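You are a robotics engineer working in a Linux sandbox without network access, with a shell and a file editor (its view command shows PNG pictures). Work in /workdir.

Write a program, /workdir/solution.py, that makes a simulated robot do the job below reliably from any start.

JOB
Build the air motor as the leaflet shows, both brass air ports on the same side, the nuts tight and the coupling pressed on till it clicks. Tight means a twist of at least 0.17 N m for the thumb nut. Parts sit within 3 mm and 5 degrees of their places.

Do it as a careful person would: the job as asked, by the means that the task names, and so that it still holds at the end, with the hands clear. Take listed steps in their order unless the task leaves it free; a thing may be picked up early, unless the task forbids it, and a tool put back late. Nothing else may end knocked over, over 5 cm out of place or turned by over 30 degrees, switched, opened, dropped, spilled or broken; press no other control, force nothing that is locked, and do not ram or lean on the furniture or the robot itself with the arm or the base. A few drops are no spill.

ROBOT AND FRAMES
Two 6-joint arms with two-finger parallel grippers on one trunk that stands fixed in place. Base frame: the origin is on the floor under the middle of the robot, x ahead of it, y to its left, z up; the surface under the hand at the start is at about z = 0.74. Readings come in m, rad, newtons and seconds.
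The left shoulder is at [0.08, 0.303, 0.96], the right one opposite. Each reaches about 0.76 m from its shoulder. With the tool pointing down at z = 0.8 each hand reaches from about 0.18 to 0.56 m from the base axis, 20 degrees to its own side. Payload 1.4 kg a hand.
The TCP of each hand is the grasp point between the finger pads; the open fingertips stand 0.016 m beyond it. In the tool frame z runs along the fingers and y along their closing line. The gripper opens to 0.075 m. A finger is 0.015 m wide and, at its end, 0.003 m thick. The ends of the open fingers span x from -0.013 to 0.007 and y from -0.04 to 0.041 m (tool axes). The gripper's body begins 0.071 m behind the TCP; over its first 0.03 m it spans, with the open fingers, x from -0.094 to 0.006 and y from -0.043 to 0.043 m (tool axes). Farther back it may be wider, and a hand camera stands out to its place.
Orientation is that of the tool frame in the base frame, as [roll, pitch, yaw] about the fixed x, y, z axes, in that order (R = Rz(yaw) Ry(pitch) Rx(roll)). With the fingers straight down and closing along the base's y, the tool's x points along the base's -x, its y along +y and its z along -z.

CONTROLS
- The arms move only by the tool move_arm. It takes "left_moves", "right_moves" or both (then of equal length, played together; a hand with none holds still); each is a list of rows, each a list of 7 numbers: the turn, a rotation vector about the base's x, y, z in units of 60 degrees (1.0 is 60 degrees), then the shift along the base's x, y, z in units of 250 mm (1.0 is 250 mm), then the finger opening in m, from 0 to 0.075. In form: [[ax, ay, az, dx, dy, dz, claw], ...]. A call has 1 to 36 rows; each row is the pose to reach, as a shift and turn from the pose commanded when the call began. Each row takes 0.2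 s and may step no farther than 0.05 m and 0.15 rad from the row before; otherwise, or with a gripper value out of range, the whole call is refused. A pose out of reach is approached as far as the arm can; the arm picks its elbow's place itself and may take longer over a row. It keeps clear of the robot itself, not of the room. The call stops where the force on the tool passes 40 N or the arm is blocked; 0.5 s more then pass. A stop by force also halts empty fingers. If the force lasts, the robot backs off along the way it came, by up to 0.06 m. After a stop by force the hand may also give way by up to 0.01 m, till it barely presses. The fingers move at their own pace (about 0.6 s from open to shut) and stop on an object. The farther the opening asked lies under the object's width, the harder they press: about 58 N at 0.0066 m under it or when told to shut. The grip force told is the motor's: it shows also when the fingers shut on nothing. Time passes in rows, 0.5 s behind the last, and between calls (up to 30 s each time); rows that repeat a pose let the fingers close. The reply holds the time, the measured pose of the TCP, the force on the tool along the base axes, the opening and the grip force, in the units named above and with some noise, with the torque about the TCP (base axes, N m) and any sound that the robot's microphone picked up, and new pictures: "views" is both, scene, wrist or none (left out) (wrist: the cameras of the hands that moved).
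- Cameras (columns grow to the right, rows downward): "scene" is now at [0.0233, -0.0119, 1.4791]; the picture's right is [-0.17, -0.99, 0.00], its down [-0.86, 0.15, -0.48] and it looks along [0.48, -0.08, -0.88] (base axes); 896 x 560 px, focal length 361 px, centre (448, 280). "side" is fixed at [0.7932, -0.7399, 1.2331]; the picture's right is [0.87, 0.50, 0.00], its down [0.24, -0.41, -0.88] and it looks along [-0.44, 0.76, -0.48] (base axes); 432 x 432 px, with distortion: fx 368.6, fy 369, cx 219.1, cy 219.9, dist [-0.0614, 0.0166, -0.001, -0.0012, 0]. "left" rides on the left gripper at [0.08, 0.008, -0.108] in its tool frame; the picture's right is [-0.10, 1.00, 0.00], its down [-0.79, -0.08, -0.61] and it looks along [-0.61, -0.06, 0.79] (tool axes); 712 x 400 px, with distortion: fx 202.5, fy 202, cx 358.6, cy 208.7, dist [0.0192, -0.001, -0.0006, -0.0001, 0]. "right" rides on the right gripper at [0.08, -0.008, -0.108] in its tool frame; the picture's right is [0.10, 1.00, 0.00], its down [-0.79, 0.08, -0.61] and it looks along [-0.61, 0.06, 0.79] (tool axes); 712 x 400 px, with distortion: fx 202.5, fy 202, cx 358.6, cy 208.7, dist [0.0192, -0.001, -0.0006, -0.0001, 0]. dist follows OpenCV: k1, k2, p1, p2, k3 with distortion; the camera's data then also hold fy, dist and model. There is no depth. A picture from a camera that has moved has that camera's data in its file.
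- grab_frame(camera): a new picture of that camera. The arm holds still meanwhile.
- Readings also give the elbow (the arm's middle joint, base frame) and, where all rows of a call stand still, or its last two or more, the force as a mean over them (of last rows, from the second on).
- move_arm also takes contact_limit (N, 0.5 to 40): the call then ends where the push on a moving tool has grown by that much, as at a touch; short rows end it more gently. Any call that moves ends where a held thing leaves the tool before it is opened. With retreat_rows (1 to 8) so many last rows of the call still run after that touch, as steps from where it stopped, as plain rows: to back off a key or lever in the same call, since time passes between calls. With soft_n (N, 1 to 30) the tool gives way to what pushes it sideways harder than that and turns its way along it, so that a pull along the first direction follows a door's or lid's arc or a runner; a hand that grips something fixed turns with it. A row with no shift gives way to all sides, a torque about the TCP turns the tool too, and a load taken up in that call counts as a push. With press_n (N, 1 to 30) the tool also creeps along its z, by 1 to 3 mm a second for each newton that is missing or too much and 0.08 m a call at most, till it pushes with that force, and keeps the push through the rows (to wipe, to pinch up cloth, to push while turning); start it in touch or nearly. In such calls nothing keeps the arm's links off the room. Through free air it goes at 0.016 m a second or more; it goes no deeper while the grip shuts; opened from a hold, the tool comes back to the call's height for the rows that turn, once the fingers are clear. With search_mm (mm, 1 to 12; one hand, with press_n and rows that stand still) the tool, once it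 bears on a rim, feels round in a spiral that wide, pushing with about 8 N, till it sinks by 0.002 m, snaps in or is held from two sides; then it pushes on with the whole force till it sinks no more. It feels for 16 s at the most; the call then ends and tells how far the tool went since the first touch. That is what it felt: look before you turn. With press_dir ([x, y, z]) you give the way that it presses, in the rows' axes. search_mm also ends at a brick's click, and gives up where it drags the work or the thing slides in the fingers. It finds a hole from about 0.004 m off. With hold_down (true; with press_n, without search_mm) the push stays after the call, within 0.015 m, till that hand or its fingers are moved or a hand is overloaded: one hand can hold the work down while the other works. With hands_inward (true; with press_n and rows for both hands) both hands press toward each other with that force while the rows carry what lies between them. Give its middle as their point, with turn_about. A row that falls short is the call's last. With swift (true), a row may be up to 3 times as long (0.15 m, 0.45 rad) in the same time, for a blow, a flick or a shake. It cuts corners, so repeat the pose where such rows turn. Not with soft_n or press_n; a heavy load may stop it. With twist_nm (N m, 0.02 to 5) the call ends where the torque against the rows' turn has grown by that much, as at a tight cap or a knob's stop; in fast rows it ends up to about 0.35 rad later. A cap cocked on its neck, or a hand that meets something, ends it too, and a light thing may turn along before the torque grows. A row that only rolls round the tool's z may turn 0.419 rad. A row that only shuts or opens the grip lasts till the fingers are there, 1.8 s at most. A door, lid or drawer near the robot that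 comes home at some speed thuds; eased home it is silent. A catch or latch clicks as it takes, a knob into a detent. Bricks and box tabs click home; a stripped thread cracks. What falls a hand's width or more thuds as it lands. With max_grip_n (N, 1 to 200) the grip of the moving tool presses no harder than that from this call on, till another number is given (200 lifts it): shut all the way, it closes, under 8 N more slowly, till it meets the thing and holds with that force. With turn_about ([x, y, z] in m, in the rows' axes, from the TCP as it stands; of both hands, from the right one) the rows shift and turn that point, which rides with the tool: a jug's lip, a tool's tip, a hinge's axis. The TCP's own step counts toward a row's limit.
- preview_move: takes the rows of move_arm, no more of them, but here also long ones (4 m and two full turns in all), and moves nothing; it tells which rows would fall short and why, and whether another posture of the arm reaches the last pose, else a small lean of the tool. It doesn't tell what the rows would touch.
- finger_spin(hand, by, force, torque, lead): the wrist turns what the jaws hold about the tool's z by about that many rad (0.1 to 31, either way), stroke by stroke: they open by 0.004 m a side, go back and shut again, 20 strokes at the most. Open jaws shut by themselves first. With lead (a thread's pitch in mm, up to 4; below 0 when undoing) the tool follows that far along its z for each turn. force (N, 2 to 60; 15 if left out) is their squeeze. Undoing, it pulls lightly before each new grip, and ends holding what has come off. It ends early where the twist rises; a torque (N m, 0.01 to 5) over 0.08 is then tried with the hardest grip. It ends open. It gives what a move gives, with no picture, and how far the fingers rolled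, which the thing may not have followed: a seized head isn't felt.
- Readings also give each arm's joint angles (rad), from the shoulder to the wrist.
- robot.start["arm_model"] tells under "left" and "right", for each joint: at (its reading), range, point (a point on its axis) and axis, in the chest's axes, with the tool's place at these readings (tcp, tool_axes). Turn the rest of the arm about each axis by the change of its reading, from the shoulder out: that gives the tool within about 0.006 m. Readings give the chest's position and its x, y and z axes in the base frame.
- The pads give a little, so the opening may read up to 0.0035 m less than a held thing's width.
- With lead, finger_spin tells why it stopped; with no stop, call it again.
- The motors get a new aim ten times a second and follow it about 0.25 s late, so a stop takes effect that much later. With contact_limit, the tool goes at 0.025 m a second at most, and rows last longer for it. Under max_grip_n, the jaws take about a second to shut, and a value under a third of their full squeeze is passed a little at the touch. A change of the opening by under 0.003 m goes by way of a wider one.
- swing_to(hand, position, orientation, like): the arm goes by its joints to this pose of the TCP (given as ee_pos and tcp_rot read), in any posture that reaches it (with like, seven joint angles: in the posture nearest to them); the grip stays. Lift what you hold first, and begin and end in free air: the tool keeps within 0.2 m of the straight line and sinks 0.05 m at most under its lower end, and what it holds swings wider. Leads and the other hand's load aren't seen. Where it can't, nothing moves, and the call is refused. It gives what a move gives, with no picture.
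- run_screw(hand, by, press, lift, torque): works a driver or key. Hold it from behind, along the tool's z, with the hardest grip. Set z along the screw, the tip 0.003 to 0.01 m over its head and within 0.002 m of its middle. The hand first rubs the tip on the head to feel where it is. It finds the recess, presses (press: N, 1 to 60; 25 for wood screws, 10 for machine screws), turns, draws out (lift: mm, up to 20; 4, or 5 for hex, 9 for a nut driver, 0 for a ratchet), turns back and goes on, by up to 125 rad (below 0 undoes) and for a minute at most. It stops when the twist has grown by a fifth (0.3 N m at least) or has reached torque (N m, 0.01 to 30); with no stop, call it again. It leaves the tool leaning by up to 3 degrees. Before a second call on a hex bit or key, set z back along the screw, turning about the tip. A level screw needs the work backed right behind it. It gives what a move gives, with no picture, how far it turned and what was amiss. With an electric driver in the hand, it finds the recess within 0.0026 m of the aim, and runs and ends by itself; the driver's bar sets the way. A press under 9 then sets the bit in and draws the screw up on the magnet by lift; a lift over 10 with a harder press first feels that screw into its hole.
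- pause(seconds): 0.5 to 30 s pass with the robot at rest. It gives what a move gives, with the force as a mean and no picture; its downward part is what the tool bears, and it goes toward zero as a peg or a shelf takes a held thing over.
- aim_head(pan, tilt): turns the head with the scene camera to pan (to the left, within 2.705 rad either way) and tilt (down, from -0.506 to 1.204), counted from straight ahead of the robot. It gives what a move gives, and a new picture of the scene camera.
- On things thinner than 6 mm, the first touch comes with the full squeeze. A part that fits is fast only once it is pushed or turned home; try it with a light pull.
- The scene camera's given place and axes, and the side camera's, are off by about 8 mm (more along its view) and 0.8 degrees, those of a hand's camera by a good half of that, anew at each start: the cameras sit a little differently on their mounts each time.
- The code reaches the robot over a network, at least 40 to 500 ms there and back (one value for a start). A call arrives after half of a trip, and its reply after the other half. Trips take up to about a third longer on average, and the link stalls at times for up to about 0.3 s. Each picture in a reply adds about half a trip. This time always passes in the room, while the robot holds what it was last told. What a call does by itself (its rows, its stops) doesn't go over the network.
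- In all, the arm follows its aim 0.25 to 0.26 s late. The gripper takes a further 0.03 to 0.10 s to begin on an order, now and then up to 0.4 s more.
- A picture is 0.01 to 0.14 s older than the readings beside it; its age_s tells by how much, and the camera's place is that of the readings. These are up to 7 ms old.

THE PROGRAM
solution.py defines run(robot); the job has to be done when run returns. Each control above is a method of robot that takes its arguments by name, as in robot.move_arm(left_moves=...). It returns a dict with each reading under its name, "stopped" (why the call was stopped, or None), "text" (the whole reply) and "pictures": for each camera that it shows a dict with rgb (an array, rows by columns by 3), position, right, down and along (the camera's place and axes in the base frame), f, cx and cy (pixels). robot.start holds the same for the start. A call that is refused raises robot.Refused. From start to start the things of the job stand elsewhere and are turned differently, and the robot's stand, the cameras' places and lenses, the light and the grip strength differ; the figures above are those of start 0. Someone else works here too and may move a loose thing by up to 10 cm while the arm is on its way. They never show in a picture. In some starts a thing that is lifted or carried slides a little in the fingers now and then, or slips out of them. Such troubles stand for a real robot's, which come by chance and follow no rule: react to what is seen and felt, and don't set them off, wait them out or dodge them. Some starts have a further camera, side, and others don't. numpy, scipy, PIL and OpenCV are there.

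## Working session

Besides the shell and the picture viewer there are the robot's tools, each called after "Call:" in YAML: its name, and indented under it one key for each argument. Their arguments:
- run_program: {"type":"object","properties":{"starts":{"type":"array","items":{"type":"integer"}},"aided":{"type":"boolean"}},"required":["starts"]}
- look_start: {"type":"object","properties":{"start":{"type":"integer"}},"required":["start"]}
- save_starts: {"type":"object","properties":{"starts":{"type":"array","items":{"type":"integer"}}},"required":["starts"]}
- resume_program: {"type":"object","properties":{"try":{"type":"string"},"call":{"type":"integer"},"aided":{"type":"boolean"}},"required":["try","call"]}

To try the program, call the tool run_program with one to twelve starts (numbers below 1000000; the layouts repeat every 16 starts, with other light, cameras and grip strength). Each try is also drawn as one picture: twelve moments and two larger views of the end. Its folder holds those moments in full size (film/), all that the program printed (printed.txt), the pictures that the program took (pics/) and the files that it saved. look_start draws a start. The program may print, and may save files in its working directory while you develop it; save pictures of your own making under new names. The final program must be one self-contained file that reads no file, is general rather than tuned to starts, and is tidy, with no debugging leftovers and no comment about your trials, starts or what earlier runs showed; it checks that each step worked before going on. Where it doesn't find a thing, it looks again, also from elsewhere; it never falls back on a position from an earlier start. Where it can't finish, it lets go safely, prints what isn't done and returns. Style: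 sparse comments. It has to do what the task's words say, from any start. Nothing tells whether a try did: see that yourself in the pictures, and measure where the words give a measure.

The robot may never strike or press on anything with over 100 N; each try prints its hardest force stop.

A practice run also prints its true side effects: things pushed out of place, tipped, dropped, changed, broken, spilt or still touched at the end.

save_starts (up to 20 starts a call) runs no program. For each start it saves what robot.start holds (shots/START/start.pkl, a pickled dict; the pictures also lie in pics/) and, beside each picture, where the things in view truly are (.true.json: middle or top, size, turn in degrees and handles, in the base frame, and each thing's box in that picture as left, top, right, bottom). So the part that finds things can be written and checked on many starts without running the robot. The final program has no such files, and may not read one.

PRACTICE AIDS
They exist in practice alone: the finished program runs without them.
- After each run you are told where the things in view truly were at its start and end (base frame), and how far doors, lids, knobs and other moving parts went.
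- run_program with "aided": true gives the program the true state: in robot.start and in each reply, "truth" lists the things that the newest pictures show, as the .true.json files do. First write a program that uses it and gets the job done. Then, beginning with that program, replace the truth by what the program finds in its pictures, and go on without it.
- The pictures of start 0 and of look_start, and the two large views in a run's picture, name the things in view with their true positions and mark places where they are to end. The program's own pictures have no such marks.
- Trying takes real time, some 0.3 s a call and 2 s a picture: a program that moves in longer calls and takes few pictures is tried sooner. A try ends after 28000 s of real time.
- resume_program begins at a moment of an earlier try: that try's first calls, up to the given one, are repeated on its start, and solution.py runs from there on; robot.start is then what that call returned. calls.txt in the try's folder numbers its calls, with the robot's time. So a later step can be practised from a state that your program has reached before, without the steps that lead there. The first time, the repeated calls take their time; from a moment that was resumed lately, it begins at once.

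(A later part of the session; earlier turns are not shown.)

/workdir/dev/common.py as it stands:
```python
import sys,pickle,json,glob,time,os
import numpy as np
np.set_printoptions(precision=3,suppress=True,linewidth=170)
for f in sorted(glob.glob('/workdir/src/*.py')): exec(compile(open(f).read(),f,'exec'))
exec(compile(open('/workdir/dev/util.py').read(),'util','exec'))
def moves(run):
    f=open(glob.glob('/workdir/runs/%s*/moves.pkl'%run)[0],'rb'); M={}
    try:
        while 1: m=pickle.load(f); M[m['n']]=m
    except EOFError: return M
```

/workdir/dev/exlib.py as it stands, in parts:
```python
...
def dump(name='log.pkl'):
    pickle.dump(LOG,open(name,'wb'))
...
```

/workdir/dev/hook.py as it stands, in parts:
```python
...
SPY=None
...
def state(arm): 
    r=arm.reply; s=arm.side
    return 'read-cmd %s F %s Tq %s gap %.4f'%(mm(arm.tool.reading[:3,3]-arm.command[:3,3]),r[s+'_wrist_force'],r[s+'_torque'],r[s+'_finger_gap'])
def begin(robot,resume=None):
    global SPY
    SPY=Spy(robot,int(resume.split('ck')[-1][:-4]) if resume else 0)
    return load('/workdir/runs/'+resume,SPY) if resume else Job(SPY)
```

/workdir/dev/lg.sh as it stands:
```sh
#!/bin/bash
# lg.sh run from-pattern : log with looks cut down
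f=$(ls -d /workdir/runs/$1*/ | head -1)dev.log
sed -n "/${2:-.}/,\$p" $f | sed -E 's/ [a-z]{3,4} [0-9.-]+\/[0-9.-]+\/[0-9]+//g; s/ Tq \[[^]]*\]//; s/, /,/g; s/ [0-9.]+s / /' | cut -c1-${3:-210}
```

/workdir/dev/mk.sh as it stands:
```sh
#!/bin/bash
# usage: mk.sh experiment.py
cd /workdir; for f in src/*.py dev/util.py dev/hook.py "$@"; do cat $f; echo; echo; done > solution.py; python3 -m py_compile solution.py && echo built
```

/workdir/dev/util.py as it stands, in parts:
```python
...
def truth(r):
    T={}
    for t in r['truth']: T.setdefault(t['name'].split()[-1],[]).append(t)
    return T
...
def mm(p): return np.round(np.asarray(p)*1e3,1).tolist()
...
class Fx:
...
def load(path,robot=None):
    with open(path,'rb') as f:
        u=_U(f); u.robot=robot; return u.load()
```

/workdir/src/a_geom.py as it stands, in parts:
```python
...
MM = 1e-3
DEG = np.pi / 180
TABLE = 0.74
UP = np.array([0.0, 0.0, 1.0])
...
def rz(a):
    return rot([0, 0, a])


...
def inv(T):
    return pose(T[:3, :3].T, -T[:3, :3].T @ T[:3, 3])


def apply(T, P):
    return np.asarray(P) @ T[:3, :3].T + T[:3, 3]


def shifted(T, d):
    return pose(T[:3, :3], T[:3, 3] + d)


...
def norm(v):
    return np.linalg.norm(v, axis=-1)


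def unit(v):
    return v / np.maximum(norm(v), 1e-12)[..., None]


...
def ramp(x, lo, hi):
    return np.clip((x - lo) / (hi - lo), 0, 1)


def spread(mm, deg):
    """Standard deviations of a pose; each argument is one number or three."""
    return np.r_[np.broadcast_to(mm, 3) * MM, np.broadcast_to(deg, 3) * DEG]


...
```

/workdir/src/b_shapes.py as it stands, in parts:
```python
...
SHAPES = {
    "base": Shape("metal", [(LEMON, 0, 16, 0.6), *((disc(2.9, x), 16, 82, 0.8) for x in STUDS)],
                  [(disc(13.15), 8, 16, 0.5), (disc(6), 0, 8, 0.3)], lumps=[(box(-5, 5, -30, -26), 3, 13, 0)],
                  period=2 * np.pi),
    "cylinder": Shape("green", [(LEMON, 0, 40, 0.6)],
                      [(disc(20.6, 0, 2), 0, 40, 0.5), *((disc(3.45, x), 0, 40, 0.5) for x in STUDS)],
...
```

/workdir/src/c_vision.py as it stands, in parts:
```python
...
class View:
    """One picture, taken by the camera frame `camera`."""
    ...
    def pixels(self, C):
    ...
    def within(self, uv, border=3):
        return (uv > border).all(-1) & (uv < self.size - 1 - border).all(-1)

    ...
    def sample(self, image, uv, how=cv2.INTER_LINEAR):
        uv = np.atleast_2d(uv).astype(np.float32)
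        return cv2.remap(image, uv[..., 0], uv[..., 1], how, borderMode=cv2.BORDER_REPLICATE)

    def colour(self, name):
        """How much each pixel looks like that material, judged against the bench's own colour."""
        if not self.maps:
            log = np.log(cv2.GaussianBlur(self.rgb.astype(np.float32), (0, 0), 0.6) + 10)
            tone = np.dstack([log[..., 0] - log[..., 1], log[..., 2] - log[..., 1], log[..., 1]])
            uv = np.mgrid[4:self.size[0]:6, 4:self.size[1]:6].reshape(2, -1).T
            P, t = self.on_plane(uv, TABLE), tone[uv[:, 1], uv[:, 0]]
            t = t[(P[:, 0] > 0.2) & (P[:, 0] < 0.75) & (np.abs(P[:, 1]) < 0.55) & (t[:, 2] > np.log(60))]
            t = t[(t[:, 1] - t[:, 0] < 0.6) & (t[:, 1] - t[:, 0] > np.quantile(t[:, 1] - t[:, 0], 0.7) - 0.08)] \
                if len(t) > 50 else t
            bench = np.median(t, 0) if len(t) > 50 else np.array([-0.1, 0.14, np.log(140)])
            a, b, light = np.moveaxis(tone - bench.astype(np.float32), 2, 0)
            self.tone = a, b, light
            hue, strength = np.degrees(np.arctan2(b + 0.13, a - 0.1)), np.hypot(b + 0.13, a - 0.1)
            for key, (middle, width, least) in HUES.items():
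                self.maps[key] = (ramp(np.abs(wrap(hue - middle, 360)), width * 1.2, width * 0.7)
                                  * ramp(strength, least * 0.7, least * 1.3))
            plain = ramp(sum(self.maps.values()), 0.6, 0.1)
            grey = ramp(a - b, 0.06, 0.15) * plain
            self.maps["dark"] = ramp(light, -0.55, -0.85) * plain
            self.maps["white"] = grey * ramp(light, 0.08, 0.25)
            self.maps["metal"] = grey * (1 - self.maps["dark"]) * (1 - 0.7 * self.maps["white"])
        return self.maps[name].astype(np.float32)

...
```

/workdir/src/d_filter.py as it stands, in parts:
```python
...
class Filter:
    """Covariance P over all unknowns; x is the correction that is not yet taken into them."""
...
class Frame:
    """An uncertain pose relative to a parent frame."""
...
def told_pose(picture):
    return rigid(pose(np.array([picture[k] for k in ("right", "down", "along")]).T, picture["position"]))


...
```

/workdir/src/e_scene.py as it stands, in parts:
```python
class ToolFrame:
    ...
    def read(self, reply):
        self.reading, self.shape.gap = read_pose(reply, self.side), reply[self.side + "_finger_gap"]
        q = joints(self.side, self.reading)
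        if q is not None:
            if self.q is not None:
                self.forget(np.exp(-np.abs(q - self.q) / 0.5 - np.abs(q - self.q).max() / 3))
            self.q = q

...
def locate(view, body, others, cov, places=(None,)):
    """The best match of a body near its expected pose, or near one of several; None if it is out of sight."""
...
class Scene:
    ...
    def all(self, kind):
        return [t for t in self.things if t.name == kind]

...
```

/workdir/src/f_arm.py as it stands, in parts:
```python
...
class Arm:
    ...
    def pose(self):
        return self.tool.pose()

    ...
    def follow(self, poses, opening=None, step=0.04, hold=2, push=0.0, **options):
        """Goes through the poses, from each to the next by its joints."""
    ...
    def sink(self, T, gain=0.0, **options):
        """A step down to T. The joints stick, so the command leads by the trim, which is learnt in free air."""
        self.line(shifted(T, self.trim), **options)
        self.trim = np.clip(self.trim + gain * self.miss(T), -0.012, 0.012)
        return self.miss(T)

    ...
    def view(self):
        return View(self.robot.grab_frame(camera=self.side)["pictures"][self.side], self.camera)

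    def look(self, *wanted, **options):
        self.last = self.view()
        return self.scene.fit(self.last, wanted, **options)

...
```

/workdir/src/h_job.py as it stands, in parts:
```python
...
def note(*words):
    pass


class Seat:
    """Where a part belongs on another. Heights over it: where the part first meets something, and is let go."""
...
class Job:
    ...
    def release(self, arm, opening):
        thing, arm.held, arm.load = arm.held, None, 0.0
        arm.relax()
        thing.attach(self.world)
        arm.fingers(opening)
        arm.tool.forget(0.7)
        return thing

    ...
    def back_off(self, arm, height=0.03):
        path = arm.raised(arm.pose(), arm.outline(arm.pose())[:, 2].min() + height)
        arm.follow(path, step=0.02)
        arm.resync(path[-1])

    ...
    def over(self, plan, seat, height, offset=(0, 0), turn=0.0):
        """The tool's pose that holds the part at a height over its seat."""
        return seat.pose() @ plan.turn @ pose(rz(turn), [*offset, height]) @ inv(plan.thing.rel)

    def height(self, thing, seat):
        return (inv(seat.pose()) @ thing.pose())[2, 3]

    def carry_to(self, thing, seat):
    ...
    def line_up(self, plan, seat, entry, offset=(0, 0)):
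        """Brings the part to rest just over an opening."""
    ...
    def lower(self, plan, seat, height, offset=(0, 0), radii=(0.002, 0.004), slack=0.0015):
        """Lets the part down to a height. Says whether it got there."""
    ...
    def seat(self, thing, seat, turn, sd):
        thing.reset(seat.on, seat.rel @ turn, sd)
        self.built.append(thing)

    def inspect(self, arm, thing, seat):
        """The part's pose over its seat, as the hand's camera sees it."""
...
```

```bash
cd /workdir; cat > dev/t17.py <<'EOF'
_tr=trunk_room
def trunk_room(side,T): return _tr(side,T)+0.003
def run(robot):
    job=begin(robot,'025_start12/ck528.pkl'); sc=job.scene; base=job.base; self=job
    arm=job.plan.arm; job.built.append(job.plan.thing); self.back_off(arm,0.03)
    cp=sc.all('coupling')[0]; seat=Seat(base,[0,0,71],13.7,0,(0,10))
    plan=self.carry_to(cp,seat); arm=plan.arm
    self.line_up(plan,seat,seat.entry)
    for h in (10,6,3,0):
        if not self.lower(plan,seat,h*MM,radii=(0.002,)): break
    arm.look(cp,*job.built)
    for p in range(4,36,4):
        h=self.height(cp,seat)
        arm.sink(self.over(plan,seat,h),push=p,step=0.01); note('push',p,mm((inv(seat.pose()@plan.turn)@cp.pose())[:3,3]),state(arm))
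    for p in (20,10,0): arm.sink(self.over(plan,seat,self.height(cp,seat)),push=p,hold=0)
    arm.look(cp,*job.built)
    self.release(arm,plan.grip.narrow); self.back_off(arm,0.03); self.seat(cp,seat,plan.turn,spread(0.2,0.3)); self.inspect(arm,cp,seat)
EOF
dev/mk.sh dev/t17.py; python3 - <<'EOF'
import json
for s in range(16):
    import glob
    T={}
    for f in glob.glob('/workdir/shots/%d/pics/*.true.json'%s):
        for t in json.load(open(f))['things']:
            if 'bearing' in t['name']: T[tuple(t['centre'])]=(t['tilt'],t['yaw'],t['foot_top_z'])
    print(s,T)
EOF
```

```text
built
0 {(0.525, 0.145, 0.77): (0, -90.0, [0.766, 0.774]), (0.525, 0.095, 0.77): (0, -90.0, [0.766, 0.774])}
1 {(0.522, 0.313, 0.765): (26, -82.0, [0.755, 0.775]), (0.525, 0.245, 0.77): (0, -90.0, [0.766, 0.774])}
2 {(0.525, 0.295, 0.77): (0, -90.0, [0.766, 0.774]), (0.525, 0.245, 0.77): (0, -90.0, [0.766, 0.774])}
3 {(0.569, 0.261, 0.765): (28, -87.0, [0.755, 0.776]), (0.575, 0.195, 0.77): (0, -90.0, [0.766, 0.774])}
4 {(0.525, 0.194, 0.77): (0, -98.0, [0.766, 0.774]), (0.525, 0.145, 0.77): (0, -90.0, [0.766, 0.774])}
5 {(0.521, 0.436, 0.76): (0, -100.0, [0.756, 0.764]), (0.525, 0.345, 0.77): (0, -90.0, [0.766, 0.774])}
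6 {(0.525, 0.234, 0.76): (0, -92.0, [0.756, 0.764]), (0.525, 0.145, 0.77): (0, -90.0, [0.766, 0.774])}
7 {(0.524, 0.281, 0.76): (0, -89.0, [0.756, 0.764]), (0.525, 0.195, 0.77): (0, -90.0, [0.766, 0.774])}
8 {(0.575, 0.245, 0.77): (0, -90.0, [0.766, 0.774]), (0.575, 0.195, 0.77): (0, -90.0, [0.766, 0.774])}
9 {(0.53, 0.114, 0.76): (0, -96.0, [0.756, 0.764]), (0.525, 0.045, 0.77): (0, -90.0, [0.766, 0.774])}
10 {(0.354, 0.389, 0.76): (0, -40.0, [0.756, 0.764]), (0.41, 0.332, 0.77): (0, -45.0, [0.766, 0.774])}
11 {(0.523, 0.22, 0.76): (0, -80.0, [0.756, 0.764]), (0.527, 0.169, 0.76): (0, -87.0, [0.756, 0.764])}
12 {(0.525, 0.195, 0.77): (0, -90.0, [0.766, 0.774]), (0.525, 0.146, 0.77): (0, -91.0, [0.766, 0.774])}
13 {(0.521, 0.287, 0.76): (0, -94.0, [0.756, 0.764]), (0.527, 0.212, 0.765): (27, -93.0, [0.755, 0.775])}
14 {(0.525, 0.245, 0.77): (0, -90.0, [0.766, 0.774]), (0.525, 0.195, 0.77): (0, -90.0, [0.766, 0.774])}
15 {(0.528, 0.312, 0.765): (27, -91.0, [0.755, 0.775]), (0.525, 0.245, 0.77): (0, -90.0, [0.766, 0.774])}
```

Call:
resume_program:
  try: "025_start12"
  call: 528
  aided: true

```text
start 12: the program ran to its end; ended at 1030 s after 44 calls; force stops 0; side effects: none; picture: runs/028_start12/film.png
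truly, at the start (base frame, m): motor base middle [0.499, 0.009, 0.781], turned -44.0 degrees; motor cylinder middle [0.289, 0.104, 0.76], turned 127.0 degrees; slotted rotor middle [0.39, 0.257, 0.779], turned -169.0 degrees; end plate middle [0.421, -0.207, 0.747], turned -56.0 degrees; ball bearing middle [0.525, 0.195, 0.77], turned -90.0 degrees; ball bearing middle [0.525, 0.146, 0.77], turned -91.0 degrees; fibre vane middle [0.52, -0.15, 0.765], turned 0.0 degrees; fibre vane middle [0.52, -0.19, 0.765], turned 0.0 degrees; fibre vane middle [0.52, -0.23, 0.765], turned 0.0 degrees; fibre vane middle [0.52, -0.27, 0.765], turned 0.0 degrees; thumb nut middle [0.587, -0.023, 0.753], turned 18.0 degrees; thumb nut middle [0.584, -0.184, 0.753], turned -39.0 degrees; drive coupling middle [0.397, 0.091, 0.756], turned 20.0 degrees
truly, at the end (base frame, m): motor base middle [0.276, -0.036, 0.781], turned 129.0 degrees; motor cylinder middle [0.276, -0.036, 0.776], turned 129.0 degrees; end plate middle [0.274, -0.037, 0.803], turned -51.0 degrees; ball bearing middle [0.274, -0.037, 0.806], turned -40.0 degrees; thumb nut middle [0.254, -0.012, 0.823], turned -57.0 degrees; thumb nut middle [0.584, -0.184, 0.753], turned -39.0 degrees; drive coupling middle [0.274, -0.036, 0.828], turned -3.0 degrees
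```

```bash
cd /workdir; dev/lg.sh 028 . 250 | grep -v -e CHECKP | sed -E 's/ [a-z]{3,4}\* [0-9.-]+\/[0-9.-]+\/[0-9]+//2g; s/MISS[a-z ]*//' | tail -32
```

```text
 529  959.8 PLAN coupling left 0.57 [396.6,91.5,766.0] yaw 140.0 lean 180.0 [275.8,-36.0,837.1] yaw 117.6 lean 180.0
 531  964.8   look l coup* 0.87/0.56/12  | dcou [0.6,0.1,0.3,-0.0,-0.1,-0.1] Eco[-0.4,0.5,-0.0] z0-32
 534  968.8   look l coup* 0.85/0.60/7  | dcou [0.2,0.3,0.1,-0.0,0.0,-0.1] Eco[-0.4,0.5,-0.0] z0-32
 536  972.5   at grip [0.2,0.6,-0.2]
 537  973.5   relaxed [1.4,0.9,0.4]
 538  973.5   look l coup* 0.81/0.61/5  | dcou [-0.6,-0.1,0.0,-0.0,0.0,0.0] Eco[-0.4,0.5,-0.0] z0-32
 539  975.7 closed 0.021 [0.9,0.7,0.1]
 540  977.2   lifted coupling [1.0,-0.5,3.3] read-cmd [-1.3,0.7,-4.0] F [1.0,-0.8,-1.4] gap 0.0210
 541  977.2   look l coup* 0.83/0.62/1  | dcou [0.3,-0.5,0.0,-0.4,-0.3,-0.1] Eco[0.4,1.4,0.0] z22-54
 543  981.0   look l nut* 0.90/0.93/1 | dcou [-0.0,-0.0,-0.1,0.0,0.0,0.1] Eco[-0.2,0.1,1.1] z104-137 Eba[-0.0,0.8,0.
 547  986.5   look l nut* 0.89/0.93/10 | dcou [0.0,-0.1,-0.0,-0.1,-0.0,0.0] Eco[0.3,0.7,-0.1] z89-121 Eba[-0.2,0.8,0.1]
 549  990.6   lined up [0.2,0.5,0.2] read-cmd [-1.7,-0.9,1.0] F [-0.1,0.6,0.3] gap 0.0210
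 550  992.3   lower coupling 10.0 [0.8,-0.3,11.6] read-cmd [-0.8,-0.7,2.7] F [2.0,-4.8,0.3] gap 0.0210
 551  997.2   wiggle 2.0 [0.3,0.1,9.2] read-cmd [-0.2,-2.3,3.1] F [0.7,-1.5,2.5] gap 0.0210
 552  998.7   lower coupling 6.0 [0.5,-0.1,9.1] read-cmd [-1.1,-0.6,4.3] F [-0.5,-1.0,2.5] gap 0.0210
 553 1003.6   wiggle 2.0 [0.2,0.1,6.6] read-cmd [-0.3,-2.2,4.5] F [-1.3,1.3,2.3] gap 0.0210
 554 1005.1   lower coupling 3.0 [0.2,-0.4,6.7] read-cmd [-1.4,-0.7,4.8] F [1.3,-2.4,1.9] gap 0.0210
 555 1010.1   wiggle 2.0 [0.4,-0.2,5.7] read-cmd [-0.1,-2.5,6.6] F [1.1,-2.4,3.5] gap 0.0210
 556 1010.1   look l nut* 0.92/0.94/12 | dcou [-0.0,-0.0,-0.0,-0.1,0.0,0.0] Eco[0.4,0.7,-0.0] z77-109 Eba[-0.2,0.8,0.1]
 557 1012.8 push 4 [-0.5,-0.2,5.8] read-cmd [0.2,-4.3,10.3] F [0.0,1.5,3.4] gap 0.0210
 558 1014.1 push 8 [-0.5,-0.2,5.4] read-cmd [2.6,-8.2,19.1] F [0.5,-1.3,8.2] gap 0.0210
 559 1015.4 push 12 [-0.6,0.3,4.0] read-cmd [5.0,-11.9,27.0] F [-0.1,-1.8,12.1] gap 0.0210
 560 1016.7   <move_arm> ['heard: snap']
 560 1016.7 push 16 [-0.7,0.6,-0.4] read-cmd [7.7,-16.0,32.9] F [0.9,-3.0,13.5] gap 0.0210
 561 1018.0 push 20 [-0.9,0.8,-0.9] read-cmd [10.6,-20.8,45.3] F [0.9,-2.7,18.5] gap 0.0210
 562 1019.3 push 24 [-1.9,1.5,-1.9] read-cmd [12.7,-24.9,53.2] F [0.1,-3.2,21.6] gap 0.0210
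 563 1020.6 push 28 [-2.6,2.5,-3.0] read-cmd [15.4,-29.0,61.4] F [1.9,-1.9,26.0] gap 0.0210
 564 1021.8 push 32 [-3.0,3.4,-5.4] read-cmd [18.4,-33.5,68.1] F [1.2,-3.5,29.8] gap 0.0210
 568 1024.6   look l nut* 0.90/0.95/2 | dcou [0.0,-0.1,-0.0,-0.1,-0.0,0.0] Eco[-0.0,-0.2,0.3] z72-104 t1 Eba[-0.2,0.8,0
 572 1030.1   look l nut* 0.91/0.93/0 | dcou [-1.1,-0.5,1.9,-2.2,-0.4,-1.6] Eco[-0.3,0.1,0.9] z72-104 t1 Eba[-1.0,0.5,0.
 572 1030.1 INSPECT coupling True [0.0,0.1,1.9] yaw -134.1 lean 2.3
```

```bash
cd /workdir; ls runs | tail -3; wc -l src/*.py; python3 - <<'EOF'
import pickle
s=pickle.load(open('shots/0/start.pkl','rb'))
print([k for k in s]); print({k:(v if k!='rgb' else v.shape) for k,v in s['pictures']['scene'].items()})
print(s['text'][-400:])
EOF
```

```text
026_start12
027_start12
028_start12
  176 src/a_geom.py
  220 src/b_shapes.py
  215 src/c_vision.py
  103 src/d_filter.py
  164 src/e_scene.py
  191 src/f_arm.py
   75 src/g_grasp.py
  282 src/h_job.py
 1426 total
['stopped', 'text', 'clock', 'left_ee_pos', 'left_tcp_rot', 'left_wrist_force', 'left_torque', 'left_finger_gap', 'left_finger_force', 'left_joint angles', 'left_elbow', 'right_ee_pos', 'right_tcp_rot', 'right_wrist_force', 'right_torque', 'right_finger_gap', 'right_finger_force', 'right_joint angles', 'right_elbow', 'chest position', 'chest axes', 'head pan, tilt', 'pictures', 'arm_model']
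{'position': array([ 0.0233, -0.0119,  1.4791]), 'right': array([-0.1704, -0.9854,  0.    ]), 'down': array([-0.8633,  0.1493, -0.4821]), 'along': array([ 0.4751, -0.0821, -0.8761]), 'f': 361.3, 'cx': 448.0, 'cy': 280.0, 'age_s': 0.034, 'rgb': (560, 896, 3)}
77]
right_tcp_rot: [3.135, -0.003, -3.136]
right_wrist_force: [0.3, 0.8, 0.6]
right_torque: [0.03, -0.04, 0.0]
right_finger_gap: 0.0751
right_finger_force: 0.0
right_joint angles: [-0.295, -0.038, 0.0, 1.873, 1.312, 1.566, -0.3]
right_elbow: [0.0698, -0.3016, 1.2259]
chest position: [0.0001, -0.0, 0.96]
chest axes: [[1.0, 0.0, 0.0], [0.0, 1.0, 0.0], [0.0, 0.0, 1.0]]
head pan, tilt: [-0.171, 1.068]
```

```bash
cd /workdir; cat > dev/t18.py <<'EOF'
def run(robot):
    job=begin(robot); sc=job.scene; T=truth(robot.start)
    for a in job.arms: a.follow([a.home],hold=4)
    r=SPY.aim_head(pan=0.0,tilt=1.0)
    pickle.dump(dict(pic=r['pictures']['scene'],truth=r['truth'],reply={k:v for k,v in r.items() if k!='pictures'},start={k:v for k,v in robot.start.items()}),open('scene.pkl','wb'))
EOF
dev/mk.sh dev/t18.py
```

```text
built
```

Call:
run_program:
  starts: [160,161,162,163,164,165,166,167]
  aided: true

```text
start 160: the program ran to its end; ended at 7 s after 3 calls; force stops 0; side effects: none; picture: runs/029_start160/film.png
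truly, at the start (base frame, m): motor base middle [0.398, -0.231, 0.781], turned 7.0 degrees; motor cylinder middle [0.491, -0.011, 0.76], turned -147.0 degrees; slotted rotor middle [0.643, 0.226, 0.779], turned -76.0 degrees; end plate middle [0.235, -0.333, 0.747], turned 13.0 degrees; ball bearing middle [0.525, 0.145, 0.77], turned -90.0 degrees; ball bearing middle [0.525, 0.095, 0.77], turned -90.0 degrees; fibre vane middle [0.52, -0.2, 0.765], turned 0.0 degrees; fibre vane middle [0.52, -0.24, 0.765], turned 0.0 degrees; fibre vane middle [0.52, -0.28, 0.765], turned 0.0 degrees; fibre vane middle [0.52, -0.32, 0.765], turned 0.0 degrees; thumb nut middle [0.624, -0.144, 0.753], turned -10.0 degrees; thumb nut middle [0.628, -0.325, 0.753], turned -129.0 degrees; drive coupling middle [0.392, -0.086, 0.756], turned 109.0 degrees
truly, at the end (base frame, m): motor base middle [0.398, -0.231, 0.781], turned 7.0 degrees; motor cylinder middle [0.491, -0.011, 0.76], turned -147.0 degrees; slotted rotor middle [0.643, 0.226, 0.779], turned -76.0 degrees; end plate middle [0.235, -0.333, 0.747], turned 13.0 degrees; ball bearing middle [0.525, 0.145, 0.77], turned -90.0 degrees; ball bearing middle [0.525, 0.095, 0.77], turned -90.0 degrees; fibre vane middle [0.52, -0.2, 0.765], turned 0.0 degrees; fibre vane middle [0.52, -0.24, 0.765], turned 0.0 degrees; fibre vane middle [0.52, -0.28, 0.765], turned 0.0 degrees; fibre vane middle [0.52, -0.32, 0.765], turned 0.0 degrees; thumb nut middle [0.624, -0.144, 0.753], turned -10.0 degrees; thumb nut middle [0.628, -0.325, 0.753], turned -129.0 degrees; drive coupling middle [0.392, -0.086, 0.756], turned 109.0 degrees

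start 161: the program ran to its end; ended at 7 s after 3 calls; force stops 0; side effects: none; picture: runs/029_start161/film.png
truly, at the start (base frame, m): motor base middle [0.563, 0.148, 0.781], turned -137.0 degrees; motor cylinder middle [0.368, 0.055, 0.76], turned -166.0 degrees; slotted rotor middle [0.362, 0.214, 0.779], turned 114.0 degrees; end plate middle [0.439, -0.362, 0.747], turned 23.0 degrees; ball bearing middle [0.522, 0.313, 0.765], turned -82.0 degrees; ball bearing middle [0.525, 0.245, 0.77], turned -90.0 degrees; fibre vane middle [0.52, -0.05, 0.765], turned 0.0 degrees; fibre vane middle [0.52, -0.09, 0.765], turned 0.0 degrees; fibre vane middle [0.52, -0.13, 0.765], turned 0.0 degrees; fibre vane middle [0.52, -0.17, 0.765], turned 0.0 degrees; thumb nut middle [0.53, 0.041, 0.753], turned -114.0 degrees; thumb nut middle [0.41, -0.084, 0.753], turned -117.0 degrees; drive coupling middle [0.631, 0.292, 0.756], turned 84.0 degrees
truly, at the end (base frame, m): motor base middle [0.563, 0.148, 0.781], turned -137.0 degrees; motor cylinder middle [0.368, 0.055, 0.76], turned -166.0 degrees; slotted rotor middle [0.362, 0.214, 0.779], turned 114.0 degrees; end plate middle [0.439, -0.362, 0.747], turned 23.0 degrees; ball bearing middle [0.522, 0.313, 0.765], turned -82.0 degrees; ball bearing middle [0.525, 0.245, 0.77], turned -90.0 degrees; fibre vane middle [0.52, -0.05, 0.765], turned 0.0 degrees; fibre vane middle [0.52, -0.09, 0.765], turned 0.0 degrees; fibre vane middle [0.52, -0.13, 0.765], turned 0.0 degrees; fibre vane middle [0.52, -0.17, 0.765], turned 0.0 degrees; thumb nut middle [0.53, 0.041, 0.753], turned -114.0 degrees; thumb nut middle [0.41, -0.084, 0.753], turned -117.0 degrees; drive coupling middle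 [0.631, 0.292, 0.756], turned 84.0 degrees

start 162: the program ran to its end; ended at 8 s after 3 calls; force stops 0; side effects: none; picture: runs/029_start162/film.png
truly, at the start (base frame, m): motor base middle [0.485, 0.132, 0.781], turned -140.0 degrees; motor cylinder middle [0.543, 0.45, 0.76], turned -132.0 degrees; slotted rotor middle [0.581, 0.177, 0.779], turned -74.0 degrees; end plate middle [0.333, 0.025, 0.747], turned -19.0 degrees; ball bearing middle [0.525, 0.295, 0.77], turned -90.0 degrees; ball bearing middle [0.525, 0.245, 0.77], turned -90.0 degrees; fibre vane middle [0.52, -0.05, 0.765], turned 0.0 degrees; fibre vane middle [0.52, -0.09, 0.765], turned 0.0 degrees; fibre vane middle [0.52, -0.13, 0.765], turned 0.0 degrees; fibre vane middle [0.52, -0.17, 0.765], turned 0.0 degrees; thumb nut middle [0.632, 0.02, 0.753], turned 140.0 degrees; thumb nut middle [0.351, -0.122, 0.753], turned 20.0 degrees; drive coupling middle [0.607, 0.295, 0.756], turned -59.0 degrees
truly, at the end (base frame, m): motor base middle [0.485, 0.132, 0.781], turned -140.0 degrees; motor cylinder middle [0.543, 0.45, 0.76], turned -132.0 degrees; slotted rotor middle [0.581, 0.177, 0.779], turned -74.0 degrees; end plate middle [0.333, 0.025, 0.747], turned -19.0 degrees; ball bearing middle [0.525, 0.295, 0.77], turned -90.0 degrees; ball bearing middle [0.525, 0.245, 0.77], turned -90.0 degrees; fibre vane middle [0.52, -0.05, 0.765], turned 0.0 degrees; fibre vane middle [0.52, -0.09, 0.765], turned 0.0 degrees; fibre vane middle [0.52, -0.13, 0.765], turned 0.0 degrees; fibre vane middle [0.52, -0.17, 0.765], turned 0.0 degrees; thumb nut middle [0.632, 0.02, 0.753], turned 140.0 degrees; thumb nut middle [0.351, -0.122, 0.753], turned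 20.0 degrees; drive coupling middle [0.607, 0.295, 0.756], turned -59.0 degrees

start 163: the program ran to its end; ended at 6 s after 3 calls; force stops 0; side effects: none; picture: runs/029_start163/film.png
truly, at the start (base frame, m): motor base middle [0.469, 0.176, 0.781], turned -123.0 degrees; motor cylinder middle [0.357, 0.1, 0.76], turned 72.0 degrees; slotted rotor middle [0.384, 0.301, 0.779], turned 124.0 degrees; end plate middle [0.501, -0.305, 0.747], turned -34.0 degrees; ball bearing middle [0.569, 0.261, 0.765], turned -87.0 degrees; ball bearing middle [0.575, 0.195, 0.77], turned -90.0 degrees; fibre vane middle [0.57, -0.1, 0.765], turned 0.0 degrees; fibre vane middle [0.57, -0.14, 0.765], turned 0.0 degrees; fibre vane middle [0.57, -0.18, 0.765], turned 0.0 degrees; fibre vane middle [0.57, -0.22, 0.765], turned 0.0 degrees; thumb nut middle [0.411, -0.13, 0.753], turned 176.0 degrees; thumb nut middle [0.505, -0.138, 0.753], turned -20.0 degrees; drive coupling middle [0.759, 0.297, 0.756], turned 156.0 degrees
truly, at the end (base frame, m): motor base middle [0.469, 0.176, 0.781], turned -123.0 degrees; motor cylinder middle [0.357, 0.1, 0.76], turned 72.0 degrees; slotted rotor middle [0.384, 0.301, 0.779], turned 124.0 degrees; end plate middle [0.501, -0.305, 0.747], turned -34.0 degrees; ball bearing middle [0.569, 0.261, 0.765], turned -87.0 degrees; ball bearing middle [0.575, 0.195, 0.77], turned -90.0 degrees; fibre vane middle [0.57, -0.1, 0.765], turned 0.0 degrees; fibre vane middle [0.57, -0.14, 0.765], turned 0.0 degrees; fibre vane middle [0.57, -0.18, 0.765], turned 0.0 degrees; fibre vane middle [0.57, -0.22, 0.765], turned 0.0 degrees; thumb nut middle [0.411, -0.13, 0.753], turned 176.0 degrees; thumb nut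 middle [0.505, -0.138, 0.753], turned -20.0 degrees; drive coupling middle [0.759, 0.297, 0.756], turned 156.0 degrees

start 164: the program ran to its end; ended at 8 s after 3 calls; force stops 0; side effects: none; picture: runs/029_start164/film.png
truly, at the start (base frame, m): motor base middle [0.547, 0.023, 0.781], turned 19.0 degrees; motor cylinder middle [0.367, 0.156, 0.76], turned -72.0 degrees; slotted rotor middle [0.381, 0.283, 0.779], turned 139.0 degrees; end plate middle [0.427, -0.051, 0.747], turned -164.0 degrees; ball bearing middle [0.525, 0.194, 0.77], turned -98.0 degrees; ball bearing middle [0.525, 0.145, 0.77], turned -90.0 degrees; fibre vane middle [0.52, -0.15, 0.765], turned 0.0 degrees; fibre vane middle [0.52, -0.19, 0.765], turned 0.0 degrees; fibre vane middle [0.52, -0.23, 0.765], turned 0.0 degrees; fibre vane middle [0.52, -0.27, 0.765], turned 0.0 degrees; thumb nut middle [0.436, -0.251, 0.753], turned -169.0 degrees; thumb nut middle [0.267, -0.066, 0.753], turned -32.0 degrees; drive coupling middle [0.41, 0.346, 0.756], turned 3.0 degrees; leaflet middle [0.742, -0.069, 0.873], turned -94.0 degrees
truly, at the end (base frame, m): motor base middle [0.547, 0.023, 0.781], turned 19.0 degrees; motor cylinder middle [0.367, 0.156, 0.76], turned -72.0 degrees; slotted rotor middle [0.381, 0.283, 0.779], turned 139.0 degrees; end plate middle [0.427, -0.051, 0.747], turned -164.0 degrees; ball bearing middle [0.525, 0.194, 0.77], turned -98.0 degrees; ball bearing middle [0.525, 0.145, 0.77], turned -90.0 degrees; fibre vane middle [0.52, -0.15, 0.765], turned 0.0 degrees; fibre vane middle [0.52, -0.19, 0.765], turned 0.0 degrees; fibre vane middle [0.52, -0.23, 0.765], turned 0.0 degrees; fibre vane middle [0.52, -0.27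, 0.765], turned 0.0 degrees; thumb nut middle [0.436, -0.251, 0.753], turned -169.0 degrees; thumb nut middle [0.267, -0.066, 0.753], turned -32.0 degrees; drive coupling middle [0.41, 0.346, 0.756], turned 3.0 degrees

start 165: the program ran to its end; ended at 6 s after 3 calls; force stops 0; side effects: none; picture: runs/029_start165/film.png
truly, at the start (base frame, m): motor base middle [0.408, 0.246, 0.781], turned 79.0 degrees; motor cylinder middle [0.303, 0.403, 0.76], turned -7.0 degrees; slotted rotor middle [0.26, 0.231, 0.779], turned -134.0 degrees; end plate middle [0.334, 0.122, 0.747], turned 117.0 degrees; ball bearing middle [0.521, 0.436, 0.76], turned -100.0 degrees; ball bearing middle [0.525, 0.345, 0.77], turned -90.0 degrees; fibre vane middle [0.52, 0.05, 0.765], turned 0.0 degrees; fibre vane middle [0.52, 0.01, 0.765], turned 0.0 degrees; fibre vane middle [0.52, -0.03, 0.765], turned 0.0 degrees; fibre vane middle [0.52, -0.07, 0.765], turned 0.0 degrees; thumb nut middle [0.575, 0.225, 0.753], turned -76.0 degrees; thumb nut middle [0.604, 0.003, 0.753], turned 15.0 degrees; drive coupling middle [0.587, 0.388, 0.756], turned -66.0 degrees
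truly, at the end (base frame, m): motor base middle [0.408, 0.246, 0.781], turned 79.0 degrees; motor cylinder middle [0.303, 0.403, 0.76], turned -7.0 degrees; slotted rotor middle [0.26, 0.231, 0.779], turned -134.0 degrees; end plate middle [0.334, 0.122, 0.747], turned 117.0 degrees; ball bearing middle [0.521, 0.436, 0.76], turned -100.0 degrees; ball bearing middle [0.525, 0.345, 0.77], turned -90.0 degrees; fibre vane middle [0.52, 0.05, 0.765], turned 0.0 degrees; fibre vane middle [0.52, 0.01, 0.765], turned 0.0 degrees; fibre vane middle [0.52, -0.03, 0.765], turned 0.0 degrees; fibre vane middle [0.52, -0.07, 0.765], turned 0.0 degrees; thumb nut middle [0.575, 0.225, 0.753], turned -76.0 degrees; thumb nut middle [0.604, 0.003, 0.753], turned 15.0 degrees; drive coupling middle [0.587, 0.388, 0.756], turned -66.0 degrees

start 166: the program ran to its end; ended at 7 s after 3 calls; force stops 0; side effects: none; picture: runs/029_start166/film.png
truly, at the start (base frame, m): motor base middle [0.691, 0.292, 0.781], turned -123.0 degrees; motor cylinder middle [0.451, 0.045, 0.76], turned -160.0 degrees; slotted rotor middle [0.433, 0.223, 0.779], turned 90.0 degrees; end plate middle [0.267, -0.016, 0.747], turned 77.0 degrees; ball bearing middle [0.525, 0.234, 0.76], turned -92.0 degrees; ball bearing middle [0.525, 0.145, 0.77], turned -90.0 degrees; fibre vane middle [0.52, -0.15, 0.765], turned 0.0 degrees; fibre vane middle [0.52, -0.19, 0.765], turned 0.0 degrees; fibre vane middle [0.52, -0.23, 0.765], turned 0.0 degrees; fibre vane middle [0.52, -0.27, 0.765], turned 0.0 degrees; thumb nut middle [0.334, -0.184, 0.753], turned 69.0 degrees; thumb nut middle [0.587, -0.335, 0.753], turned -92.0 degrees; drive coupling middle [0.338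, 0.042, 0.756], turned -179.0 degrees
truly, at the end (base frame, m): motor base middle [0.691, 0.292, 0.781], turned -123.0 degrees; motor cylinder middle [0.451, 0.045, 0.76], turned -160.0 degrees; slotted rotor middle [0.433, 0.223, 0.779], turned 90.0 degrees; end plate middle [0.267, -0.016, 0.747], turned 77.0 degrees; ball bearing middle [0.525, 0.234, 0.76], turned -92.0 degrees; ball bearing middle [0.525, 0.145, 0.77], turned -90.0 degrees; fibre vane middle [0.52, -0.15, 0.765], turned 0.0 degrees; fibre vane middle [0.52, -0.19, 0.765], turned 0.0 degrees; fibre vane middle [0.52, -0.23, 0.765], turned 0.0 degrees; fibre vane middle [0.52, -0.27, 0.765], turned 0.0 degrees; thumb nut middle [0.334, -0.184, 0.753], turned 69.0 degrees; thumb nut middle [0.587, -0.335, 0.753], turned -92.0 degrees; drive coupling middle [0.338, 0.042, 0.756], turned -179.0 degrees

start 167: the program ran to its end; ended at 6 s after 3 calls; force stops 0; side effects: none; picture: runs/029_start167/film.png
truly, at the start (base frame, m): motor base middle [0.504, -0.004, 0.781], turned -161.0 degrees; motor cylinder middle [0.542, 0.105, 0.76], turned -1.0 degrees; slotted rotor middle [0.362, 0.329, 0.779], turned 73.0 degrees; end plate middle [0.409, -0.201, 0.747], turned -102.0 degrees; ball bearing middle [0.524, 0.281, 0.76], turned -89.0 degrees; ball bearing middle [0.525, 0.195, 0.77], turned -90.0 degrees; fibre vane middle [0.52, -0.1, 0.765], turned 0.0 degrees; fibre vane middle [0.52, -0.14, 0.765], turned 0.0 degrees; fibre vane middle [0.52, -0.18, 0.765], turned 0.0 degrees; fibre vane middle [0.52, -0.22, 0.765], turned 0.0 degrees; thumb nut middle [0.477, -0.291, 0.753], turned 66.0 degrees; thumb nut middle [0.617, -0.362, 0.753], turned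 103.0 degrees; drive coupling middle [0.686, 0.227, 0.756], turned -179.0 degrees
truly, at the end (base frame, m): motor base middle [0.504, -0.004, 0.781], turned -161.0 degrees; motor cylinder middle [0.542, 0.105, 0.76], turned -1.0 degrees; slotted rotor middle [0.362, 0.329, 0.779], turned 73.0 degrees; end plate middle [0.409, -0.201, 0.747], turned -102.0 degrees; ball bearing middle [0.524, 0.281, 0.76], turned -89.0 degrees; ball bearing middle [0.525, 0.195, 0.77], turned -90.0 degrees; fibre vane middle [0.52, -0.1, 0.765], turned 0.0 degrees; fibre vane middle [0.52, -0.14, 0.765], turned 0.0 degrees; fibre vane middle [0.52, -0.18, 0.765], turned 0.0 degrees; fibre vane middle [0.52, -0.22, 0.765], turned 0.0 degrees; thumb nut middle [0.477, -0.291, 0.753], turned 66.0 degrees; thumb nut middle [0.617, -0.362, 0.753], turned 103.0 degrees; drive coupling middle [0.686, 0.227, 0.756], turned -179.0 degrees
```

```bash
cd /workdir; cat > dev/sd0.py <<'EOF'
exec(open('/workdir/dev/common.py').read())
ims=[]
for f in sorted(glob.glob('runs/029*/scene.pkl')):
    d=pickle.load(open(f,'rb')); ims.append(d['pic']['rgb'][40:400,130:770,::-1])
cv2.imwrite('w/a.png',np.vstack([np.hstack(ims[i:i+3]) for i in (0,3)]))
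EOF
python3 dev/sd0.py
```

```text
(no output)
```

View /workdir/w/a.png

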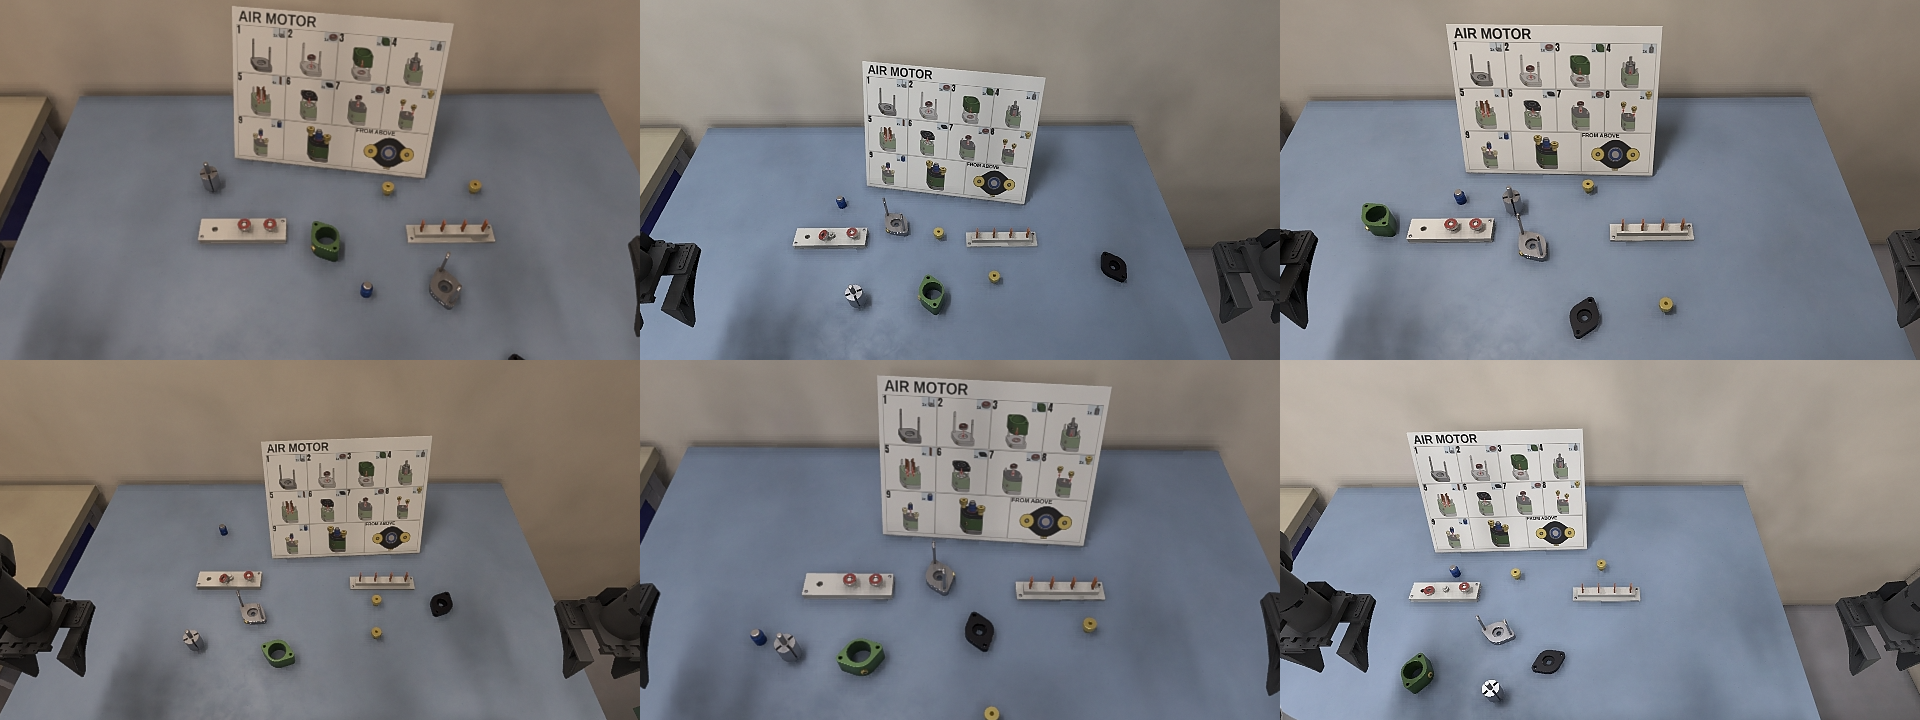

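```bash
cd /workdir; cat > src/e_sweep.py <<'EOF'
# ---------------------------------------------------------------- finding things anywhere on the bench

CELL = 0.004
GRID = np.stack(np.meshgrid(np.arange(0.1, 0.95, CELL), np.arange(-0.72, 0.72, CELL), indexing="ij"), -1)
COUNTS = {"cylinder": 1, "plate": 1, "nut": 2, "coupling": 1, "bearing": 2, "bearing rack": 1, "vane rack": 1,
          "base": 1, "rotor": 1}


def from_above(view, image, height=0.0):
    """A picture laid out over the grid of the bench."""
    C = apply(inv(view.camera.pose()), np.dstack([GRID, np.full(GRID.shape[:2], TABLE + height)]))
    uv = view.pixels(C)
    return view.sample(image, uv) * (view.within(uv) & (C[..., 2] > 0.03))


def largest(mask):
    count, labels, stats, _ = cv2.connectedComponentsWithStats(mask.astype(np.uint8), connectivity=4)
    return (labels == 1 + stats[1:, 4].argmax() if count > 1 else labels > 0).astype(np.uint8)


def round_kernel(size):
    return cv2.getStructuringElement(cv2.MORPH_ELLIPSE, (int(size / CELL) | 1,) * 2)


def free_bench(view):
    """The part of the grid that is bench top, and points on the leaflet that stands on it."""
    bench = largest(cv2.morphologyEx((from_above(view, view.colour("bench")) > 0.5).astype(np.uint8),
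                                     cv2.MORPH_OPEN, round_kernel(0.02)))
    rim = max(cv2.findContours(bench, cv2.RETR_EXTERNAL, cv2.CHAIN_APPROX_SIMPLE)[0], key=len)
    bench = cv2.morphologyEx(cv2.fillPoly(bench, [rim], 1), cv2.MORPH_CLOSE, round_kernel(0.15))
    notch = cv2.fillPoly(0 * bench, [cv2.convexHull(rim)], 1) - bench == 1
    leaflet = largest(cv2.morphologyEx((notch & (GRID[..., 0] > 0.4)).astype(np.uint8), cv2.MORPH_OPEN, round_kernel(0.04)))
    foot = GRID[leaflet > cv2.erode(leaflet, round_kernel(0.012), borderValue=1)][::3]
    back = np.r_[0.4 * unit(foot.sum(0)), 1]
    return bench, np.vstack([np.c_[foot, np.full(len(foot), TABLE)] + h * back for h in np.arange(0, 0.29, 0.02)])


def peaks(view, shape, allowed, count):
    """Places on the bench where the picture has a blob of the shape's colour and size."""
    width = min(shape.radius, 0.03) / CELL / 1.7
    level = from_above(view, view.colour(shape.colour), 0.02 if shape.colour == "red" else shape.middle[2])
    if shape.colour == "white":
        width *= 1.5
    score = cv2.GaussianBlur(level, (0, 0), width) - 0.8 * cv2.GaussianBlur(level, (0, 0), 3 * width)
    score *= allowed
    found = []
    while len(found) < count and score.max() > 0.02:
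        found.append(GRID[np.unravel_index(score.argmax(), score.shape)])
        score[norm(GRID - found[-1]) < max(0.02, shape.radius)] = 0
    return found


def rests(kind, fallen=False):
    """The ways a thing may lie, as poses over the place of its middle."""
    shape = SHAPES[kind]
    step = 10 * DEG if shape.colour == "white" else 30 * DEG
    poses = [pose(rz(a), UP * TABLE) for a in np.arange(0, shape.period or step, step)]
    if kind == "bearing":
        poses = [shifted(poses[0], UP * 0.02)]
    return poses


def detect(view, kind, others, allowed, count=4, sd=spread([5, 5, 0.5], [0.5, 0.5, 10])):
    """Matches of a kind of thing within a region, the best first."""
    shape, found = SHAPES[kind], []
    body = Frame(Filter(), None, np.eye(4), sd, shape, kind)
    for x, y in peaks(view, shape, allowed, count):
        match = locate(view, body, others, np.diag(sd ** 2), [shifted(T, [x, y, 0]) for T in rests(kind)])
        if match:
            match.place = view.camera.pose() @ match.rel
            found.append(match)
    return sorted(found, key=lambda m: -m.score)
EOF
python3 - <<'EOF'
import re
p='/workdir/src/c_vision.py'; s=open(p).read()
s=s.replace('''            self.maps["dark"] =''','''            self.maps["bench"] = ramp(a - b, 0.24, 0.16) * ramp(light, -1.0, -0.8)
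            self.maps["dark"] =''')
open(p,'w').write(s)
EOF
cat > dev/sd1.py <<'EOF'
exec(open('/workdir/dev/common.py').read())
ims=[]
for f in sorted(glob.glob('runs/029*/scene.pkl')):
    d=pickle.load(open(f,'rb')); v=View(d['pic'],Fx(told_pose(d['pic']))); v.colour('red'); a,b,l=v.tone
    bench,walls=free_bench(v)
    o=np.dstack([from_above(v,v.rgb[...,k].astype(np.float32)) for k in (2,1,0)]).astype(np.uint8)
    o[bench==0]//=2
    for p in walls[walls[:,2]<0.745]: o[int((p[0]-0.1)/CELL),int((p[1]+0.72)/CELL)]=(0,0,255)
    t=np.clip(from_above(v,a-b)*400+60,0,255).astype(np.uint8); m=(from_above(v,v.colour('metal'),0.01)*255).astype(np.uint8);w=(from_above(v,v.colour('white'),0.01)*255).astype(np.uint8)
    ims.append(np.vstack([o[::-1,::-1],np.dstack([t]*3)[::-1,::-1],np.dstack([m,w,w])[::-1,::-1]]))
cv2.imwrite('w/a.png',np.vstack([np.hstack(ims[i:i+4]) for i in (0,4)]))
EOF
python3 dev/sd1.py
```

```text
(no output)
```

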